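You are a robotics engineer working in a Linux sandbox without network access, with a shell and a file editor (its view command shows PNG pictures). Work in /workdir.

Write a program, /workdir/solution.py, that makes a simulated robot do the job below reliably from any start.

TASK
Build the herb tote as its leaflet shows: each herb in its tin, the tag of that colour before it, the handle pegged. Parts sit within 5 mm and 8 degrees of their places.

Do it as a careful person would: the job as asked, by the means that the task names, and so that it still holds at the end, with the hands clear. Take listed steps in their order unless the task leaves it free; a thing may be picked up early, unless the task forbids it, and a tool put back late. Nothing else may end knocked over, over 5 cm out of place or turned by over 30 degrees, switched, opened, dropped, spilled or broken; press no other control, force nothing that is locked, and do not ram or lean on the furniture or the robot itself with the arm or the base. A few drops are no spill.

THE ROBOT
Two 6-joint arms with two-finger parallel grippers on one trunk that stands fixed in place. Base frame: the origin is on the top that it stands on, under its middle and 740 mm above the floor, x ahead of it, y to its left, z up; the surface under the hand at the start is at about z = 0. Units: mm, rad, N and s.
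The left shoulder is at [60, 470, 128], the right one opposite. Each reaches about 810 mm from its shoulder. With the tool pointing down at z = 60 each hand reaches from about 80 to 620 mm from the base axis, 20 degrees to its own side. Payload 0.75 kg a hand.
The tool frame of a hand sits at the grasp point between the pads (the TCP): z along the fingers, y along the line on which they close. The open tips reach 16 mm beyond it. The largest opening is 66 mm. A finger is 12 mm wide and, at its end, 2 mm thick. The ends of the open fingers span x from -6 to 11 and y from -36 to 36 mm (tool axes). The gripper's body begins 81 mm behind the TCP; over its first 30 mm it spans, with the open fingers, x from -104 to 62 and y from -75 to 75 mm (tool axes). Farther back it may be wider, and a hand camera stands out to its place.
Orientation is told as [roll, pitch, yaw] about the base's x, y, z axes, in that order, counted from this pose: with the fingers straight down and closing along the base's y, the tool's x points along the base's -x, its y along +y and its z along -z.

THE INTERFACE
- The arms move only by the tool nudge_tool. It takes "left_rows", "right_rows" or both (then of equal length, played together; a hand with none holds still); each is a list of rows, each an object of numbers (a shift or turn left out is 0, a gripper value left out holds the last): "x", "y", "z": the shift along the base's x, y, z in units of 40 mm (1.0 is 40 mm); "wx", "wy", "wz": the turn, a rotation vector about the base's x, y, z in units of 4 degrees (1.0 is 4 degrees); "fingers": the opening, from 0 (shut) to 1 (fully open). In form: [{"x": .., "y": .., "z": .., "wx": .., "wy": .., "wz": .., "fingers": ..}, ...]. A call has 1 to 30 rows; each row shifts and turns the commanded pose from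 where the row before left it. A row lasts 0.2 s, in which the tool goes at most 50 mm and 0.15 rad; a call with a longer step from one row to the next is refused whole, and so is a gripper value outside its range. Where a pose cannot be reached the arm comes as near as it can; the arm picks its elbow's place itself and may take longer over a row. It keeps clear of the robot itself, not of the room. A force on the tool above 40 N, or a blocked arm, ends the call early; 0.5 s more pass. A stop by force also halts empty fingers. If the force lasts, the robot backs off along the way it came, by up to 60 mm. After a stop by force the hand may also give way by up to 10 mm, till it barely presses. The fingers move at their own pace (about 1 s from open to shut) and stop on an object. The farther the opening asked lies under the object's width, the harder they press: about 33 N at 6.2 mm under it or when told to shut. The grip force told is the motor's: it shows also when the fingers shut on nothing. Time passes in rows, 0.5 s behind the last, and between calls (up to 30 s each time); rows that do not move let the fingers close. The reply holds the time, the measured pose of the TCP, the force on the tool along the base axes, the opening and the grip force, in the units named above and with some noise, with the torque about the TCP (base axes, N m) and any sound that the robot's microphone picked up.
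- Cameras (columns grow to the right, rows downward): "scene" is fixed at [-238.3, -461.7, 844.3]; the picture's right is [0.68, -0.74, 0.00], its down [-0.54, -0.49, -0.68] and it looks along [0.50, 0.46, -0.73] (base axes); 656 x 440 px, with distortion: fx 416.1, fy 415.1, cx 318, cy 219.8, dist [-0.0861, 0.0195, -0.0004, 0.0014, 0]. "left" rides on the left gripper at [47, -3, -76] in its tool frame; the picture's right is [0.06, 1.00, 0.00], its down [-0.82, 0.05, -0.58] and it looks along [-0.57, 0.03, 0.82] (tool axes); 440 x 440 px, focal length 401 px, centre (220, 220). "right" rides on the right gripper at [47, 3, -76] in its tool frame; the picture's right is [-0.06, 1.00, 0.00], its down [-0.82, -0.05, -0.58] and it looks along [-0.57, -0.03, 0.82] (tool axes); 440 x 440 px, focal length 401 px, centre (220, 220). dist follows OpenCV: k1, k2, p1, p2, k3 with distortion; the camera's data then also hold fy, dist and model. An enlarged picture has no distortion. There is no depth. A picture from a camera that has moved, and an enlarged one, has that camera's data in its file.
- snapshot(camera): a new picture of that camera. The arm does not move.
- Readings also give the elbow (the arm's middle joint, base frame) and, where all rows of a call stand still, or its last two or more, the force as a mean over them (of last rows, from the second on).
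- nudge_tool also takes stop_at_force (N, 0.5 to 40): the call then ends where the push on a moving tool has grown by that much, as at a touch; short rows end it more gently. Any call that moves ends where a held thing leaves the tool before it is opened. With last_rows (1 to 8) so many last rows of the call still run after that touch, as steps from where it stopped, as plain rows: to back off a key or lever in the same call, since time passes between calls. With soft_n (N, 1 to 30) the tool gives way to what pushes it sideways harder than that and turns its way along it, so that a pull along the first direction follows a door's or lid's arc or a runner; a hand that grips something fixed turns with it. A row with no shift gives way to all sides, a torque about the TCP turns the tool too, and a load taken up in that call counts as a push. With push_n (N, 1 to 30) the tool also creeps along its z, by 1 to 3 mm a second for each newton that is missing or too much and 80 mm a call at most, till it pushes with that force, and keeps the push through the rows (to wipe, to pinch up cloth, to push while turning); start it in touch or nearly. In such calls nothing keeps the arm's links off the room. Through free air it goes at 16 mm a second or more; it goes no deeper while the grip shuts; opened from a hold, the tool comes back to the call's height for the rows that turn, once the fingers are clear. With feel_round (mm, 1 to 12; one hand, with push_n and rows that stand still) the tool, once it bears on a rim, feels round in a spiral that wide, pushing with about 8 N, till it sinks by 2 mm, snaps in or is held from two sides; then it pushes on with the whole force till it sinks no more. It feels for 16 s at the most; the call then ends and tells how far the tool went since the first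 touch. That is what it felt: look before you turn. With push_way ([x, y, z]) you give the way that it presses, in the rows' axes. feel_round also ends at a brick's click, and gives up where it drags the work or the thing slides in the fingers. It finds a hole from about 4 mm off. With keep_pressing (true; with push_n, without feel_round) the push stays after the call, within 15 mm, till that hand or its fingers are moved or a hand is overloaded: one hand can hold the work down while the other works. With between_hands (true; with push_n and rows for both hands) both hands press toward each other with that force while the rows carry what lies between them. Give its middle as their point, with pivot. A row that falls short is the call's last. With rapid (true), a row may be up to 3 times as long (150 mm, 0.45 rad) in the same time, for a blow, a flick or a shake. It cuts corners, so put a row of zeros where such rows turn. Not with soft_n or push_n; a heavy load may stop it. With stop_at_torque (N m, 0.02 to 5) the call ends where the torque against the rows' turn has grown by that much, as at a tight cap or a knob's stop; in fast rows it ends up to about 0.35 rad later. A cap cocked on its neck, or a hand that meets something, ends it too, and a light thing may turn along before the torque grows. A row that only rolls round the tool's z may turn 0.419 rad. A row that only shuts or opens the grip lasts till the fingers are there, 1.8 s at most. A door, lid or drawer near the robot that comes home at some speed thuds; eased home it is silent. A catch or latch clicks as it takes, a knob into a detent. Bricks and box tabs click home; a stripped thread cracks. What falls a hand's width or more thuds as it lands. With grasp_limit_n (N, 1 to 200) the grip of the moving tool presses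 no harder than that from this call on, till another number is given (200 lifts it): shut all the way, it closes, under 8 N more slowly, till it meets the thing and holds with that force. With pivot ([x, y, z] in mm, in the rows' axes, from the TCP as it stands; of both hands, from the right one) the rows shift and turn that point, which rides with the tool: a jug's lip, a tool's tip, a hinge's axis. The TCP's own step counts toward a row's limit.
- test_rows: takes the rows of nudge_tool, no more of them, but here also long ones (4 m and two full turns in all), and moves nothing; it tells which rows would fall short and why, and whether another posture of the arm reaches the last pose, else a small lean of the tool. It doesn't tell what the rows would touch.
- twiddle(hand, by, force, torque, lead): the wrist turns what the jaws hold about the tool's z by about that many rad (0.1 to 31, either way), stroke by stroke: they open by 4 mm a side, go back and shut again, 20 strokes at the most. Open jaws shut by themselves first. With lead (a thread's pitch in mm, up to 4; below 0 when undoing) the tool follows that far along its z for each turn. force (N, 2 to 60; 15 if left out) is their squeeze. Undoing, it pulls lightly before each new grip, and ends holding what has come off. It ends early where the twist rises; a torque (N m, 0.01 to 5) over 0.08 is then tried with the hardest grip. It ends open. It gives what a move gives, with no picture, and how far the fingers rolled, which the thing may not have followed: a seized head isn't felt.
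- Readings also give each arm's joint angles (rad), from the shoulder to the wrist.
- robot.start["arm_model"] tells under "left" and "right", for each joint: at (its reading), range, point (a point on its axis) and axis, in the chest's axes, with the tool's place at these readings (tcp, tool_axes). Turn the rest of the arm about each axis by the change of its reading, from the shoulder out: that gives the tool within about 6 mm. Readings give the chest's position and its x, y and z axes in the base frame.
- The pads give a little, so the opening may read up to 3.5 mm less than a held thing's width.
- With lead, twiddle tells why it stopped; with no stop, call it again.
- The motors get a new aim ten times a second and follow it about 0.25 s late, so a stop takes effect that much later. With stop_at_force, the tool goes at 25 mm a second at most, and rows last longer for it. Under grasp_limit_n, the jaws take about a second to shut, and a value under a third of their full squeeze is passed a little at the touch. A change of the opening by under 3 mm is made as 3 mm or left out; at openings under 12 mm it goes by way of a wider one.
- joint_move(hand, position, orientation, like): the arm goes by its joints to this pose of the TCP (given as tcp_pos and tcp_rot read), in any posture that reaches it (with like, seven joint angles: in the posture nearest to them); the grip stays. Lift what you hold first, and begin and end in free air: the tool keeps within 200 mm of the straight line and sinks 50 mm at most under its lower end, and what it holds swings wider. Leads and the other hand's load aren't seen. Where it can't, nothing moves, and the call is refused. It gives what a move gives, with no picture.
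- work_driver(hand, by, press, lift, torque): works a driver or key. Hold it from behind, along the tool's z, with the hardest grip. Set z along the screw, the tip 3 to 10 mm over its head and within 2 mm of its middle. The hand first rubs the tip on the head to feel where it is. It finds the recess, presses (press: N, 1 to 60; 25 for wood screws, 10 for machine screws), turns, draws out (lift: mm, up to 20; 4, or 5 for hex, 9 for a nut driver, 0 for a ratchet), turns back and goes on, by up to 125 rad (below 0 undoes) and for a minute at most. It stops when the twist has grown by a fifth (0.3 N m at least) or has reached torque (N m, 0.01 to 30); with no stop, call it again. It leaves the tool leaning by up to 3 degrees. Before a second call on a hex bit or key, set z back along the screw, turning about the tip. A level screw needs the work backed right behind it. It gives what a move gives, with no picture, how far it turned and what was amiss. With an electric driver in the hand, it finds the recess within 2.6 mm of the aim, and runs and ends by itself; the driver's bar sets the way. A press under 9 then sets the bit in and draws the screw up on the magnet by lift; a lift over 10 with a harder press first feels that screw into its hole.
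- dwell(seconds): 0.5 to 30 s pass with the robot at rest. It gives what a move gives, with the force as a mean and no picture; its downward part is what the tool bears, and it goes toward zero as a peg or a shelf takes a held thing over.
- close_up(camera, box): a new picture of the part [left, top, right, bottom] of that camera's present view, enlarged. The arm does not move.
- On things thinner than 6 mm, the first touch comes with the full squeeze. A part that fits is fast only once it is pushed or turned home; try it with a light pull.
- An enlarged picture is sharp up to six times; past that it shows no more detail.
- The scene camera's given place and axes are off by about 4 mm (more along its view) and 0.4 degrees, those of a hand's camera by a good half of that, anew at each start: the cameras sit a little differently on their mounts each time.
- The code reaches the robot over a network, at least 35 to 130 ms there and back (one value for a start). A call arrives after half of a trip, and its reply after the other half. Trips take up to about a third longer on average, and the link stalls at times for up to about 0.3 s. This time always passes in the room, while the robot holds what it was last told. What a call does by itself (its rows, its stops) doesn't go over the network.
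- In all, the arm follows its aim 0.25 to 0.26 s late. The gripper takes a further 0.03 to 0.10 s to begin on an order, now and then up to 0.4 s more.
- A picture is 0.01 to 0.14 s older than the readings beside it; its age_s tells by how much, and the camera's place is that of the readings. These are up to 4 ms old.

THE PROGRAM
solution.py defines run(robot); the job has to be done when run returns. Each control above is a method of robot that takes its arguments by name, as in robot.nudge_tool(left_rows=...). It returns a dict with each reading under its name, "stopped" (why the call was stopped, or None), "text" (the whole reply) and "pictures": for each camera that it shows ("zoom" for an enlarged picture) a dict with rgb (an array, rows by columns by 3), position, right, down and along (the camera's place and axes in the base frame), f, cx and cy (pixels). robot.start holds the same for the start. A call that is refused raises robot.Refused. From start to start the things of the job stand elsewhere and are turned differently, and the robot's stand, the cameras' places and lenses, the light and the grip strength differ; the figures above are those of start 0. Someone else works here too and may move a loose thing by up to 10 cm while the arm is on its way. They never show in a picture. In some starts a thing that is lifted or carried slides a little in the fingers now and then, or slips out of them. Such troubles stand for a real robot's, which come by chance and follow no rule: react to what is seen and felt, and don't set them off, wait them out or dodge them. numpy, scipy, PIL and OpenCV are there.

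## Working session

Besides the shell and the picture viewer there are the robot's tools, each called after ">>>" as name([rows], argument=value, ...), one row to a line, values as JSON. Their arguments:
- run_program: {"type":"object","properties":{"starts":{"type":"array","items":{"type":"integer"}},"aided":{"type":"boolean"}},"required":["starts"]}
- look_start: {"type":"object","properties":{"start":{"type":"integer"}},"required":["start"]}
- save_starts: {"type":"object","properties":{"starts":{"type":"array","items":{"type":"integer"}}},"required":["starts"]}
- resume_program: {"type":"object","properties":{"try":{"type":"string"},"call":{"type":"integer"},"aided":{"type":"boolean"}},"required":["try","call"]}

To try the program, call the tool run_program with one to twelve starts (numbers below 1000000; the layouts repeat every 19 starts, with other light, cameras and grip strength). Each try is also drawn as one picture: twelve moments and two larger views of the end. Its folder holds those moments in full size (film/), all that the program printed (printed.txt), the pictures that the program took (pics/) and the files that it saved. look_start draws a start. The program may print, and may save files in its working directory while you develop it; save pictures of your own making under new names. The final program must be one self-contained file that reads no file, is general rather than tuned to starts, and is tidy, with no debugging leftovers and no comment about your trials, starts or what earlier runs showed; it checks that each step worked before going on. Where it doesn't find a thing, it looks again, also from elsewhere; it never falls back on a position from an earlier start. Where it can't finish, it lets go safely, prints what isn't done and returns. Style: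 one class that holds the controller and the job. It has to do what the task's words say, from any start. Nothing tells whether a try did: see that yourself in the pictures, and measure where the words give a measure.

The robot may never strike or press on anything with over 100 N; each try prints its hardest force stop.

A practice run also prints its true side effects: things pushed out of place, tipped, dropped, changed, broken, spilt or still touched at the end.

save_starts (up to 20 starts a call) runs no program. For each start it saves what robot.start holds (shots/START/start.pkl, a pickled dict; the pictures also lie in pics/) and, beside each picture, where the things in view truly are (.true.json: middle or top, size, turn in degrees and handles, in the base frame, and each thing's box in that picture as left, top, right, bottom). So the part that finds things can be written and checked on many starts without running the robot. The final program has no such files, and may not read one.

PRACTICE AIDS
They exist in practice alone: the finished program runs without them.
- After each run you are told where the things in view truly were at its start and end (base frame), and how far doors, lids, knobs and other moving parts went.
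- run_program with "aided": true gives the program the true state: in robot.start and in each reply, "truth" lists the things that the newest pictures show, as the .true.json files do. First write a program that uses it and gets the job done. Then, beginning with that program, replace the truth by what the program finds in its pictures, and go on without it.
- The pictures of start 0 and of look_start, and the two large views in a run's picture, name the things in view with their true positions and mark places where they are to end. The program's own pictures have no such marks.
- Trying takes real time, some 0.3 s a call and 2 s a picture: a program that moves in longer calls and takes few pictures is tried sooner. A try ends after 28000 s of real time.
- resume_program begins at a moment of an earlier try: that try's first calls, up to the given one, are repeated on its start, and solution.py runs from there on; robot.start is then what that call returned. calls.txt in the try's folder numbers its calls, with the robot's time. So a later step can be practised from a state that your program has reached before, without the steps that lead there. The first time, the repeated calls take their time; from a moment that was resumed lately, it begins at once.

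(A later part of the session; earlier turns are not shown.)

```bash
cd /workdir && ls -la . src dev && wc -l src/*.py
```

```text
.:
total 48
drwxr-xr-x 10 agent agent 4096 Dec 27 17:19 .
drwxr-xr-x 22 root  root  4096 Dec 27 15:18 ..
drwxr-xr-x  4 agent agent 4096 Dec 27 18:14 dev
drwxr-xr-x  2 agent agent 4096 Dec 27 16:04 old
drwxr-xr-x  2 agent agent 4096 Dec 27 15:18 pics
drwxr-xr-x 41 agent agent 4096 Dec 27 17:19 runs
drwxr-xr-x 21 agent agent 4096 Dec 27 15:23 shots
-rw-r--r--  1 agent agent 2205 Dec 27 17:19 solution.py
drwxr-xr-x  2 agent agent 4096 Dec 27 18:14 src
drwxr-xr-x  3 agent agent 4096 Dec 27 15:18 start0
drwxr-xr-x  2 agent agent 4096 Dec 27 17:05 view

dev:
total 236
drwxr-xr-x  4 agent agent  4096 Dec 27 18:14 .
drwxr-xr-x 10 agent agent  4096 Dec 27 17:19 ..
drwxr-xr-x  2 agent agent  4096 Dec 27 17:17 __pycache__
-rw-r--r--  1 agent agent  6036 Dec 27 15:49 base.py
-rw-r--r--  1 agent agent   200 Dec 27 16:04 build.py
drwxr-xr-x  2 agent agent  4096 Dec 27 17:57 cache
-rw-r--r--  1 agent agent  1095 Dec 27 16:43 cal0.py
-rw-r--r--  1 agent agent  2884 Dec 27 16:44 cal1.py
-rw-r--r--  1 agent agent  3356 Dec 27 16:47 cal2.py
-rw-r--r--  1 agent agent   500 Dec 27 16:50 cal3.py
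-rw-r--r--  1 agent agent   501 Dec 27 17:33 cal4.py
-rw-r--r--  1 agent agent  1961 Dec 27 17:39 col1.py
-rw-r--r--  1 agent agent  1300 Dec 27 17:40 col2.py
-rw-r--r--  1 agent agent  3615 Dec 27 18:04 ds.py
-rw-r--r--  1 agent agent   839 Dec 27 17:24 f1.py
-rw-r--r--  1 agent agent   957 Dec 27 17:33 f2.py
-rw-r--r--  1 agent agent  2163 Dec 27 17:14 kin1.py
-rw-r--r--  1 agent agent  2212 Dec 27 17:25 kin10.py
-rw-r--r--  1 agent agent  2081 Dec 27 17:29 kin11.py
-rw-r--r--  1 agent agent  2322 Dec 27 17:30 kin12.py
-rw-r--r--  1 agent agent  2761 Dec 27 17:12 kin2.py
-rw-r--r--  1 agent agent  1279 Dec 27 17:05 kin3.py
-rw-r--r--  1 agent agent  1933 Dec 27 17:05 kin4.py
-rw-r--r--  1 agent agent   695 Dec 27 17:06 kin5.py
-rw-r--r--  1 agent agent  1999 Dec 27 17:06 kin6.py
-rw-r--r--  1 agent agent  1149 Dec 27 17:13 kin7.py
-rw-r--r--  1 agent agent   442 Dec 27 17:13 kin8.py
-rw-r--r--  1 agent agent  2095 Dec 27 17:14 kin9.py
-rw-r--r--  1 agent agent   825 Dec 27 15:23 mont.py
-rw-r--r--  1 agent agent  1171 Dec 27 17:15 ortho.py
-rw-r--r--  1 agent agent  1302 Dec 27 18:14 p1.py
-rw-r--r--  1 agent agent  1099 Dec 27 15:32 plot.py
-rw-r--r--  1 agent agent  1149 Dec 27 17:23 r2.py
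-rw-r--r--  1 agent agent  2428 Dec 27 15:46 rect.py
-rw-r--r--  1 agent agent  2420 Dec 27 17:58 s1.py
-rw-r--r--  1 agent agent  1022 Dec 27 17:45 shp.py
-rw-r--r--  1 agent agent   334 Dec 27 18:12 t.py
-rw-r--r--  1 agent agent 82235 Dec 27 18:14 tote.py

src:
total 112
drwxr-xr-x  2 agent agent  4096 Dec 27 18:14 .
drwxr-xr-x 10 agent agent  4096 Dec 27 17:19 ..
-rw-r--r--  1 agent agent  4017 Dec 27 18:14 00_head.py
-rw-r--r--  1 agent agent  6531 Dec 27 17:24 10_solids.py
-rw-r--r--  1 agent agent  6339 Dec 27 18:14 15_parts.py
-rw-r--r--  1 agent agent  1282 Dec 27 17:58 17_colours.py
-rw-r--r--  1 agent agent  3848 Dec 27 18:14 18_grasps.py
-rw-r--r--  1 agent agent  1915 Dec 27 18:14 19_places.py
-rw-r--r--  1 agent agent  9682 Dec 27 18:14 20_arm.py
-rw-r--r--  1 agent agent  5204 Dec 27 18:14 25_world.py
-rw-r--r--  1 agent agent  4062 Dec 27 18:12 30_camera.py
-rw-r--r--  1 agent agent  6835 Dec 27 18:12 35_survey.py
-rw-r--r--  1 agent agent  9382 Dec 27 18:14 40_fit.py
-rw-r--r--  1 agent agent 13127 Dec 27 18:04 45_find.py
-rw-r--r--  1 agent agent 10011 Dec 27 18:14 50_plan.py
  102 src/00_head.py
  118 src/10_solids.py
  107 src/15_parts.py
   18 src/17_colours.py
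   64 src/18_grasps.py
   32 src/19_places.py
  179 src/20_arm.py
   96 src/25_world.py
   75 src/30_camera.py
  113 src/35_survey.py
  141 src/40_fit.py
  192 src/45_find.py
  157 src/50_plan.py
 1394 total
```

```bash
cd /workdir && cat src/00_head.py src/10_solids.py src/15_parts.py
```

```text
"""Builds the herb tote with two arms, from camera pictures and joint readings.

Lengths are in mm and angles in rad. Poses are 4 x 4 matrices in the base frame.
"""
import functools
import itertools
from types import SimpleNamespace as Record

import cv2
import numpy as np
from scipy.sparse.csgraph import dijkstra
from scipy.spatial import ConvexHull
from scipy.spatial.transform import Rotation

HANDS = ("left", "right")
OTHER = {"left": "right", "right": "left"}
SIDE = {"left": 1.0, "right": -1.0}
X, Y, Z = np.eye(3)

SHOULDER = {hand: np.array([60.0, 470.0 * SIDE[hand], 128.0]) for hand in HANDS}
UPPER_ARM, FOREARM, HAND_LENGTH = np.array([59.55, 0.0, 300.0]), 300.0, 199.8
JOINT_LOW = np.array([-2.6, -1.6, 0.42, -2.98, 0.16, -2.98])
JOINT_HIGH = np.array([2.6, 1.18, 2.85, 2.98, 2.15, 2.98])
FULL_OPENING, TIP = 66.0, 17.0
SWING = np.array([400, 400, 320, 110, 200, 50])  # about how many mm a radian of each joint moves the hand

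# A soft joint rests SAG * load behind its aim, give or take PLAY + PLAY_GAIN * |load|.
SAG = np.array([0.0, -2.6, -2.4, -11.0, -7.0, 0.0]) * 1e-3
PLAY = np.array([2.3, 3.8, 4.5, 2.8, 3.0, 2.8]) * 1e-3
PLAY_GAIN = np.array([0.0, 1.4, 0.4, 0.0, 0.0, 0.0]) * 1e-3

REST = {hand: np.array([0.3 * SIDE[hand], -0.5, 1.6, 0.0, 1.7, 0.0]) for hand in HANDS}
# Where the left camera goes to survey its half of the table (x, y, z), and the spot that it faces (x, y).
SURVEY = np.array([(200, 560, 430, 480, 380), (230, 420, 430, 330, 650), (180, 330, 430, 430, 80),
                   (380, 100, 420, 380, 420), (330, 60, 430, 400, 20), (130, 60, 420, 140, 0),
                   (130, 220, 430, 130, 200), (300, 260, 450, 300, 260), (470, 300, 440, 600, 280),
                   (480, 470, 430, 620, 500), (420, 420, 450, 180, 340), (330, 480, 450, 330, 480),
                   (400, 660, 430, 470, 680), (170, 640, 430, 180, 640), (290, 230, 400, 70, 300)], float)
AIM_DOUBT = 0.002  # how far a camera's aim may still be off after calibration
LEAFLET_ZONE, LEAFLET_FACING = np.array([590.0, 70.0, 130.0]), np.array([-0.866, 0.0, 0.5])


def unit(v):
    return v / np.maximum(np.linalg.norm(v, axis=-1, keepdims=True), 1e-12)


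def joined(records):
    return Record(**{key: np.concatenate([vars(record)[key] for record in records]) for key in vars(records[0])})


def chosen_rows(record, rows):
    return Record(**{key: value[rows] for key, value in vars(record).items()})


def skew(v):
    x, y, z = np.moveaxis(np.asarray(v, float), -1, 0)
    zero = np.zeros_like(x)
    return np.stack([zero, -z, y, z, zero, -x, -y, x, zero], -1).reshape(x.shape + (3, 3))


def spin(vector):
    """The rotation matrices of rotation vectors."""
    angle = np.maximum(np.linalg.norm(vector, axis=-1), 1e-12)[..., None, None]
    cross = skew(vector) / angle
    return np.eye(3) + np.sin(angle) * cross + (1 - np.cos(angle)) * cross @ cross


def about(axis, angle):
    return spin(np.multiply.outer(angle, axis))


def spin_of(rotation):
    return Rotation.from_matrix(rotation).as_rotvec()


def pose(position=(0, 0, 0), rotation=np.eye(3)):
    position = np.asarray(position, float)
    result = np.zeros(np.broadcast_shapes(position.shape[:-1], rotation.shape[:-2]) + (4, 4))
    result[..., :3, :3], result[..., :3, 3], result[..., 3, 3] = rotation, position, 1
    return result


def inverse(frame):
    back = np.swapaxes(frame[..., :3, :3], -1, -2)
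    return pose(-(back @ frame[..., :3, 3:])[..., 0], back)


def apply(frame, points):
    return points @ np.swapaxes(frame[..., :3, :3], -1, -2) + (
        frame[:3, 3] if frame.ndim == 2 else frame[..., None, :3, 3])


def moved(frame, step):
    """A pose shifted by step[:3] and turned about its own origin by step[3:], in base axes."""
    return pose(frame[..., :3, 3] + step[..., :3], spin(step[..., 3:]) @ frame[..., :3, :3])


def step_between(start, end):
    turn = spin_of(end[..., :3, :3] @ np.swapaxes(start[..., :3, :3], -1, -2))
    return np.concatenate([end[..., :3, 3] - start[..., :3, 3], turn], -1)


# -------------------------------------------------------------------- solids

def box(x, y, z):
    return np.array(list(itertools.product(x, y, z)), float)


def ring(radius, z, sides=12):
    angle = np.arange(sides) * 2 * np.pi / sides
    return np.stack([radius * np.cos(angle), radius * np.sin(angle), np.full(sides, float(z))], 1)


def drum(radius, low, high, top=None):
    return np.vstack([ring(radius, low), ring(radius if top is None else top, high)])


def convex(points):
    """A convex solid: its corners, its planes (padded to one count) and the ends of its edges."""
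    hull = ConvexHull(points)
    _, first, face = np.unique(hull.equations.round(2) + 0.0, axis=0, return_index=True, return_inverse=True)
    ridges = [np.delete(hull.simplices[a], k) for a, beside in enumerate(hull.neighbors)
              for k, b in enumerate(beside) if a < b and face[a] != face[b]]
    return Record(corners=points[hull.vertices], planes=np.resize(hull.equations[first], (max(14, len(first)), 4)),
                  ridges=points[np.array(ridges)])


def dots_on(solids, spacing):
    """Points along the edges of solids."""
    dots = [np.linspace(a, b, int(np.linalg.norm(b - a) / spacing) + 2)
            for solid in solids for a, b in solid.ridges]
    return np.unique(np.vstack(dots).round(2), axis=0)


def balls_in(corners, cell):
    """Balls (x, y, z, radius) that fill a box."""
    low, size = corners.min(0), np.ptp(corners, axis=0)
    count = np.ceil(size / cell).astype(int)
    centres = low + (box(*map(range, count)) + 0.5) * size / count
    return np.c_[centres, np.full(len(centres), 0.43 * np.linalg.norm(size / count))]


def gather(placed):
    """Arrays for quick tests, from (owner, pose, solid) entries."""
    planes, low, high = [], [], []
    for _, frame, solid in placed:
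        normals, corners = solid.planes[:, :3] @ frame[:3, :3].T, apply(frame, solid.corners)
        planes.append(np.c_[normals, solid.planes[:, 3] - normals @ frame[:3, 3]])
        low.append(corners.min(0))
        high.append(corners.max(0))
    return Record(owners=[entry[0] for entry in placed], planes=np.array(planes, np.float32).reshape(-1, 14, 4),
                  low=np.reshape(low, (-1, 3)), high=np.reshape(high, (-1, 3)))


def gaps(world, points, radii, enough=25.0):
    """For each set of balls, its least distance from the solids of a world, up to `enough`."""
    result = np.full(points.shape[:-1], enough, np.float32)
    flat, least = np.ascontiguousarray(points.reshape(-1, 3).T, np.float32), result.reshape(-1)
    radii = np.broadcast_to(radii, result.shape).reshape(-1).astype(np.float32)
    low, high = flat - (radii + enough), flat + (radii + enough)
    for k in np.flatnonzero(((world.low < high.max(1)) & (world.high > low.min(1))).all(1)):
        near = np.flatnonzero(low[2] < world.high[k, 2])
        for axis in (1, 0):
            near = near[(low[axis, near] < world.high[k, axis]) & (high[axis, near] > world.low[k, axis])]
        if len(near):
            sides = np.maximum(world.planes[k, :, :3] @ flat[:, near] + world.planes[k, :, 3:], -99)
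            outside = np.maximum(world.low[k, :, None] - flat[:, near], flat[:, near] - world.high[k, :, None])
            bounds = np.linalg.norm(np.maximum(outside, 0), axis=0)
            distance = np.maximum(sides.max(0), np.where(bounds > 0, bounds, -99))
            least[near] = np.minimum(least[near], distance - radii[near])
    return result.min(-1)


def hidden(world, eye, points, slack=0.0):
    """Which points the solids, shrunk by `slack`, hide from the eye."""
    result = np.zeros(len(points), bool)
    rays = (eye - points).astype(np.float32)
    middle, radius = (world.low + world.high) / 2, np.linalg.norm(world.high - world.low, axis=1) / 2
    along = np.clip((middle - eye) @ unit(-rays).T, 0, np.linalg.norm(rays, axis=1))
    miss = ((middle - eye) ** 2).sum(1)[:, None] - 2 * along * ((middle - eye) @ unit(-rays).T) + along ** 2
    for k, close in enumerate(miss < radius[:, None] ** 2):
        near = np.flatnonzero(close & ~result)
        if len(near):
            normals = world.planes[k, :, :3]
            depth, rate = normals @ points[near].T + world.planes[k, :, 3:] + slack, normals @ rays[near].T
            cross = -depth / np.where(np.abs(rate) < 1e-6, 1e-6, rate)
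            enter = np.where(rate <= -1e-6, cross, 0).max(0)
            leave = np.where(rate > -1e-6, cross, 1).min(0)
            result[near] = np.maximum(enter, 0) < np.minimum(leave, 1)
    return result


# -------------------------------------------------------------------- the robot's shape

def finger_piece(*sections):
    """A stretch of the finger on the +y side of the shut gripper, from (z, x range, y range) cuts."""
    return convex(np.vstack([box(x, y, (z,)) for z, x, y in sections]))


FINGER_CUTS = ((TIP, (-1, 8), (0, 1.8)), (0, (-9, 13), (1.5, 9.5)), (-30, (-22, 20), (4, 24.5)),
               (-45, (-27, 28), (5.5, 28)), (-68, (-21, 21), (7.5, 28)))
FINGER = [finger_piece(a, b) for a, b in zip(FINGER_CUTS, FINGER_CUTS[1:])]
FINGER_DOTS = dots_on(FINGER, 7.0)
# Boxes of the arm: index of the link frame, corners, size of the balls that stand for the box.
ARM_BOXES = ((1, box((-22, 22), (-50, 50), (-25, 75)), 60), (1, box((-17, 17), (-22, 22), (75, 270)), 50),
             (1, box((-22, 85), (-50, 50), (265, 328)), 60), (2, box((-24, 24), (-52, 52), (-25, 80)), 55),
             (2, box((-20, 20), (-24, 24), (80, 215)), 48), (3, box((-26, 26), (-36, 36), (-90, 22)), 40),
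             (4, box((-30, 30), (-33, 33), (0, 75)), 40), (5, box((-40, 16), (-22, 22), (-132, -96)), 30),
             (5, box((-22, 22), (-75, 75), (-96, -68)), 22), (5, box((22, 63), (-12, 12), (-98, -72)), 21),
             (5, box((-112, -62), (-22, 22), (-135, -90)), 26), (5, box((-62, -40), (-16, 16), (-132, -112)), 32))
ARM_SOLIDS = [(link, convex(corners)) for link, corners, _ in ARM_BOXES]
ARM_BALLS = [(link, balls_in(corners, cell)) for link, corners, cell in ARM_BOXES]
HAND_BALLS = np.vstack([balls for link, balls in ARM_BALLS if link == 5])
FOOT = [convex(drum(106, 0, 22)), convex(drum(68, 22, 82)), convex(drum(60, 82, 150)),
        convex(box((-205, -60), (-48, 48), (0, 72)))]
TRUNK = [convex(drum(47, 0, 50)), convex(drum(40, 50, 115)),
         convex(np.vstack([ring(27, 90), ring(28, 580) - 160 * X])), convex(box((-190, -60), (-60, 60), (580, 760)))]
TABLE = convex(box((-400, 900), (-1200, 1200), (-200, 0)))
WALL = convex(box((725, 900), (-1200, 1200), (0, 1200)))


# -------------------------------------------------------------------- the parts

def depth_in(solids, points):
    """How deep points lie in a set of solids; negative outside."""
    return -np.min([(points @ solid.planes[:, :3].T + solid.planes[:, 3]).max(-1) for solid in solids], axis=0)


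def creases(solids, spacing):
    """Points and directions along those edges that remain when solids are joined."""
    rows, turn = [], (np.arange(24) + 0.5) * np.pi / 12
    for a, b in np.concatenate([solid.ridges for solid in solids]):
        along, count = unit(b - a), max(1, round(np.linalg.norm(b - a) / spacing))
        across = unit(np.cross(along, np.eye(3)[np.abs(along).argmin()]))
        points = a + np.outer((np.arange(count) + 0.5) / count, b - a)
        inside = (depth_in(solids, points[:, None] + 0.5 * about(along, turn) @ across) > 0).mean(1)
        rows += [np.r_[point, along] for point in points[(np.abs(inside - 0.5) > 0.1) & (inside < 0.95)]]
    rows = np.array(rows)
    return rows[np.unique(rows[:, :3].round(), axis=0, return_index=True)[1]]


def circle(radius, z, x=0.0, count=24):
    points = ring(radius, 0, count)
    return np.hstack([points + (x, 0, z), np.cross(Z, points) / radius])


def shape(colours, rests, pieces, circles=(), outline=(), spacing=6.0, block=False):
    """A part's model: convex solids, sharp edges, and the (z, radius) outline of a round one.

    Each of its rests is a rotation vector, a height above the table, and the level at which it shows best.
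    """
    solids, corners = [convex(piece) for piece in pieces], np.vstack(pieces)
    middle, size = (corners.min(0) + corners.max(0)) / 2, np.ptp(corners, axis=0)
    edged = [convex(corners)] if block else solids
    core = middle + size * np.random.default_rng(0).uniform(-0.5, 0.5, (1500, 3))
    return Record(colours=colours.split(), rests=rests, solids=solids, corners=corners, middle=middle, size=size,
                  dots=dots_on(edged, 9.0), core=core[depth_in(solids, core) > 0][:150],
                  outline=np.reshape(outline, (-1, 2)), bulk=gather([(None, np.eye(4), solid) for solid in solids]),
                  edges=np.vstack(([] if len(outline) else [creases(edged, spacing)]) + list(circles)))


def both(piece, axis):
    return [piece, piece * (1 - 2 * axis)]


def slab(half, *corners):
    """A prism, 2 * half thick along x, from its (y, z) corners."""
    return np.array([(x, y, z) for x in (-half, half) for y, z in corners], float)


def web(x):
    """The holder's wood between two holes."""
    wedge = np.vstack([box((x - half, x + half), (y,), (0, 16)) for half, y in ((3.75, 9), (22, 28))])
    return [np.clip(piece, -131.5, 131.5) for piece in both(wedge, Y) + [box((x - 3.75, x + 3.75), (-9, 9), (0, 16))]]


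def plug(colours, top):
    return shape("soil " + colours, [(UPRIGHT, 0, 70)] + lying(Y, 22),
                 [drum(19, 0, 76, 22), drum(23, 76, top - 14, 20), drum(20, top - 14, top, 14)],
                 [circle(19, 0)], np.linspace((5, 19.2), (70, 21.8), 14))


def lying(axis, level):
    return [(side * np.pi / 2 * axis, 0, level) for side in (1, -1)]


def kind_of(name):
    return name.rstrip(" 12")


UPRIGHT, TAG_THICKNESS = 0 * Z, 3.0
SLOT_X, SLAT_Y, TIN_X, PEG_X = 151.5, 43.0, (-96.0, -32.0, 32.0, 96.0), 167.5
DECK, NOTCH_Z, HOLE_Z = 12.0, 53.5, 193.25
COLOURS, HERBS = ("blue", "pink", "yellow", "white"), ("basil", "sage", "chives", "parsley")
SHAPES = {
    "floor": shape("pine", [(UPRIGHT, 0, 30)],
                   [box((-158, 158), (-42, 42), (0, DECK))] + both(box((-170, 170), (42, 50), (0, 36)), Y)
                   + both(box((158, 170), (-42, 42), (0, 36)), X) + both(box((133, 145), (-42, 42), (DECK, 36)), X)),
    "holder": shape("brown", [(UPRIGHT, 0, 14)], both(box((-131.5, 131.5), (28, 41), (0, 16)), Y)
                    + [piece for x in range(-128, 129, 64) for piece in web(x)],
                    [circle(28.25, 16, x) for x in TIN_X], block=True),
    "board": shape("green", [(UPRIGHT, 5, 60)] + lying(Y, 10),
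                   [box((-6, 6), (-41, 41), (0, 24)), box((-6, 6), (-56, 56), (24, NOTCH_Z)),
                             box((-6, 6), (-38.5, 38.5), (NOTCH_Z, 74)),
                             slab(6, (-34, 74), (34, 74), (21.2, 185), (-21.2, 185)),
                             slab(6, (-21, 201.5), (21, 201.5), (21, 212), (13, 220), (-13, 220), (-21, 212))]
                   + both(box((-6, 6), (47.5, 56), (NOTCH_Z, 74)), Y) + both(box((-6, 6), (10, 21), (185, 201.5)), Y)),
    "slat": shape("pine", [(UPRIGHT, 5, 34)] + lying(X, 7),
                  [box((-172, 172), (-4, 4), (12, 34)), box((-145, 145), (-4, 4), (0, 12))]
                  + both(box((159, 172), (-4, 4), (0, 12)), X)),
    "handle": shape("brown", [(UPRIGHT, 19, 31), (UPRIGHT, 0, 12), (np.pi / 2 * X, 0, 16)],
                    [box((-184, 184), (-9, 9), (-7, 7))],
                    [circle(4.4, z, x, 10) for x in (-PEG_X, PEG_X) for z in (-7, 7)]),
    "peg": shape("red", [(UPRIGHT, 0, 30), (np.pi * X, 0, 14)] + lying(1.1 * Y, 7),
                 [drum(3.4, 0, 18), drum(7, 18, 40)], [circle(4.9, 40, count=12), circle(6.9, 18.5, count=12)],
                 [(z, 3.4) for z in range(4, 17, 2)] + [(z, 7) for z in range(20, 37, 2)]),
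    "stand": shape("brown pine", [(UPRIGHT, 0, 24)], [box((-100, 100), (-52, 52), (0, 26))]),
    "rail": shape("brown", [(UPRIGHT, 0, 6)], [box((-125, 125), (-20, 20), (0, 7)), box((-125, 125), (-4, 4), (7, 33))]),
    "rack": shape("brown", [(UPRIGHT, 0, 6)], [box((-100, 100), (-56, 56), (0, 5))] + both(box((85, 100), (-56, 56), (5, 19)), X)),
    "basil": plug("basil", 126), "sage": plug("sage", 132), "chives": plug("chives blossom", 148), "parsley": plug("parsley", 124)}
for colour in COLOURS:
    shades = "yellow lemon" if colour == "yellow" else colour
    SHAPES[colour + " tin"] = shape(shades, [(UPRIGHT, 0, 14), (np.pi / 2 * Y, 0, 30)], [drum(26.5, 0, 80)], [circle(26, 0), circle(26.3, 77.3), circle(25.3, 80)],
                                    [(z, 26) for z in range(6, 76, 5)])
    SHAPES[colour + " tag"] = shape(shades, [(-2.3 * X, 0, 18)],
                                    [box((-22, 22), (-TAG_THICKNESS, 0), (-19, 19)), box((-12, 12), (0, 13), (1.8, 4.8)),
                                     box((-12, 12), (10.5, 13), (-11, 1.8))], spacing=3.0)
```

```bash
cd /workdir && cat src/18_grasps.py src/19_places.py; head -c 1500 src/17_colours.py
```

```text
# -------------------------------------------------------------------- the ways to hold a part

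def pinch(points, axis, width, bite, cost=0.0, round_one=False):
    """Tool poses, in a part's frame, that close along an axis on these points, the tips `bite` beyond them."""
    side = np.cross(axis, Z if axis[2] == 0 else X)
    turns = about(axis, np.radians(np.arange(0, 360, 15 if round_one else 10))) @ np.c_[side, axis, np.cross(side, axis)]
    turns = about(Z, np.radians(np.arange(0, 360, 15)))[:, None] @ turns if round_one else [turns, turns * [-1, -1, 1]]
    tools = np.vstack([pose(point, np.reshape(turns, (-1, 3, 3))) @ pose((-2.5, 0, bite - TIP)) for point in points])
    return Record(tool=tools, width=np.full(len(tools), float(width)), cost=np.full(len(tools), cost))


def hand_balls(opening, load=None):
    """The gripper, and the dots of what it carries, as balls in the tool's frame."""
    fingers = FINGER_DOTS + opening / 2 * Y
    dots = np.vstack([fingers, fingers * [1, -1, 1]] + ([] if load is None else [load]))
    return np.vstack([np.c_[dots, np.zeros(len(dots))], HAND_BALLS + [0, 0, 0, 2]])


def hand_solids(tool, opening):
    fingers = [tool @ pose(side * min(opening, FULL_OPENING) / 2 * Y, np.diag([1, side, 1])) for side in (1, -1)]
    return ([(None, tool, solid) for link, solid in ARM_SOLIDS if link == 5]
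            + [(None, finger, solid) for finger in fingers for solid in FINGER])


def hand_gaps(world, tools, openings, enough=12.0):
    """The least distance of the gripper from a world, for each tool pose with its opening."""
    result = np.zeros(len(tools))
    for opening in np.unique(openings):
        balls, chosen = hand_balls(min(opening, FULL_OPENING)), openings == opening
        result[chosen] = gaps(world, apply(tools[chosen], balls[:, :3]), balls[:, 3], enough)
    return result


@functools.cache
def grasps_of(kind):
    """All grasps of a part that the gripper can take without touching it elsewhere."""
    grasps = joined(PINCHES[kind.split()[-1]])
    for back, wider, least in ((0, 1, -1), (0, 10, 1.5), (3, 10, 1.5), (8, 10, 1.5), (20, 10, 1.5), (STANDOFF, 66, 4)):
        gap = hand_gaps(SHAPES[kind].bulk, grasps.tool @ pose(-back * Z), grasps.width + wider, 5)
        grasps = chosen_rows(grasps, gap > least)
    return grasps


STANDOFF, RETREAT, LIFT, HOVER = 55.0, 45.0, 40.0, 14.0
PLAYS, RELEASE = (16.0, 8.0), 8.0  # how much wider than a part the fingers open to take it, and to let it go
HANDOVER = 4.0  # its cost, against that of awkward postures and narrow gaps
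SLANT, OVERSHOOT = 0.112, 43.0
PINCHES = {
    "holder": [pinch([8 * Z], X, 8.8, 5), pinch([(x, 0, 8) for x in (-64, 64)], X, 8.8, 5, 3)],
    "board": [pinch([211 * Z], X, 12, 7, 0.5), pinch([165 * Z], X, 12, 12), pinch([120 * Z], X, 12, 8, 0.5),
              pinch([202 * Z], Y, 42, 9, 1)],
    "tin": [pinch([68 * Z, 50 * Z], Y, 52, 9, round_one=True), pinch([25 * Z], Y, 52, 9, 1, True)],
    "slat": [pinch([28 * Z], Y, 8, 6), pinch([(x, 0, 28) for x in (-64, 64)], Y, 8, 6, 3)],
    "handle": [pinch([(x, 0, 0)], axis, width, 6, abs(x) / 30) for x in (-70, -35, 0, 35, 70)
               for axis, width in ((Y, 18), (Z, 14))],
    "peg": [pinch([33 * Z], Y, 14, 6, round_one=True), pinch([24 * Z], Y, 14, 6, 1, True),
            pinch([9 * Z], Y, 6.7, 5, 2, True)],
    "tag": [pinch([(0, -1.5, z) for z in (-12, 0, 12)], X, 44, 6), pinch([(0, -1.5, 13.5), (0, -1.5, -14)], Y, 3, 4.5, 1),
            pinch([(x, -1.5, z) for x in (-17, 17) for z in (-8, 11)], Y, 3, 4, 2),
            pinch([(x, -1.5, 0) for x in (-13, 0, 13)], Z, 38, 6, 0.5), pinch([(0, 11, -2)], X, 24, 5, 1)]}
PINCHES.update(dict.fromkeys(HERBS, [pinch([67 * Z], Y, 43.5, 7, round_one=True), pinch([56 * Z], Y, 43, 8, 0.5, True),
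                                     pinch([28 * Z], Y, 41, 8, 1, True)]))


# -------------------------------------------------------------------- the leaflet

def fitting(base, at, mouth, drops, turns, spots, feature=(0, 0, 0)):
    """Where a part belongs: at a spot of its base, or midway between the same feature of two bases.

    It first meets the base `mouth` above that place, may be let go `drops` above it, and looks the same after any of
    the turns. Its spots are where it has to fit.
    """
    return Record(base=base, at=np.array(at, float), mouth=mouth, drops=drops, turns=pose(rotation=turns),
                  spots=np.array(spots, float), feature=np.array(feature, float))


ONE_WAY, TWO_WAYS, ANY_WAY = (about(Z, np.arange(count) * 2 * np.pi / count) for count in (1, 2, 24))
BOARDS = ("board 1", "board 2")
PLACES = {"holder": fitting(("floor",), DECK * Z, 24, (0,), TWO_WAYS, [-120 * X, 120 * X])}
for name, x in zip(BOARDS, (-SLOT_X, SLOT_X)):
    PLACES[name] = fitting(("floor",), (x, 0, DECK), 24, (0,), TWO_WAYS, [-25 * Y, 25 * Y])
for colour, x in zip(COLOURS, TIN_X):
    PLACES[colour + " tin"] = fitting(("holder",), x * X, 16, (0, 6), ANY_WAY, [0 * Z])
for herb, colour in zip(HERBS, COLOURS):
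    PLACES[herb] = fitting((colour + " tin",), 2 * Z, 78, (22, 28, 36, 46), ANY_WAY, [0 * Z])
for name, y in (("slat 1", SLAT_Y), ("slat 2", -SLAT_Y)):
    PLACES[name] = fitting(BOARDS, -12 * Z, 32.5, (0, 7, 14), TWO_WAYS, [(x, 0, 8) for x in (-SLOT_X, SLOT_X)],
                           (0, y, NOTCH_Z))
for colour, x in zip(COLOURS, TIN_X):
    PLACES[colour + " tag"] = fitting(("slat 2",), (x, -5.25, 32.2), 21, (0, 5), ONE_WAY, [(0, 5, -10)])
PLACES["handle"] = fitting(BOARDS, -1.25 * Z, 0, (0,), np.vstack([TWO_WAYS, TWO_WAYS @ about(X, np.pi)]),
                           [-175 * X, 175 * X], HOLE_Z * Z)
for name, x in (("peg 1", -PEG_X), ("peg 2", PEG_X)):
    PLACES[name] = fitting(("handle",), (x, 0, -11), 18, (0, 5, 10), ANY_WAY, [0 * Z])


# -------------------------------------------------------------------- the colours

# Logarithms of brightness against the table, of red over green and of blue over green; then their spreads:
# of the brightness, of the colour's strength, of its hue.
PALETTE = {"table": (-0.05, 0.055, -0.06, 0.23, 0.045, 0.028), "black": (-1.0, -0.02, 0.03, 0.5, 0.07, 0.07),
           "white": (0.65, 0.015, -0.03, 0.25, 0.04, 0.03), "pine": (0.25, 0.21, -0.32, 0.4, 0.08, 0.028),
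           "brown": (-0.05, 0.31, -0.34, 0.4, 0.09, 0.028), "green": (0.25, -0.16, -0.2, 0.4, 0.06, 0.04),
           "red": (-0.2, 0.98, -0.08, 0.35, 0.22, 0.07), "blue": (0.2, -0.31, 0.3, 0.45, 0.11, 0.06),
           "pink": (0.3, 0.43, 0.19, 0.45, 0.13, 0.05), "yellow": (0.2, 0.13, -0.92, 0.45, 0.22, 0.06),
           "soil": (-1.0, 0.16, -0.15, 0.28, 0.07, 0.05), "basil": (-0.65, -0.57, -1.2, 0.4, 0.22, 0.08),
           "sage": (-0.85, 0.18, 0.37, 0.4, 0.11, 0.06), "chives": (-0.55, -0.42, -0.62, 0.4, 0.17, 0.06),
           "blossom": (0.15, 0.3, 0.28, 0.4, 0.1, 0.04), "parsley": (-1.25, -0.62, -0.74, 0.35, 0.22, 0.1),
           "lemon": (0.75, -0.01, -0.5, 0.22, 0.14, 0.04)}
PAPER = 230.0
CELL, LIGHT_CELL = 2.5, 20.0
TABLE_LOW, TABLE_HIGH = np.array([-40.0, -620.0]), np.array([720.0, 760.0])
```

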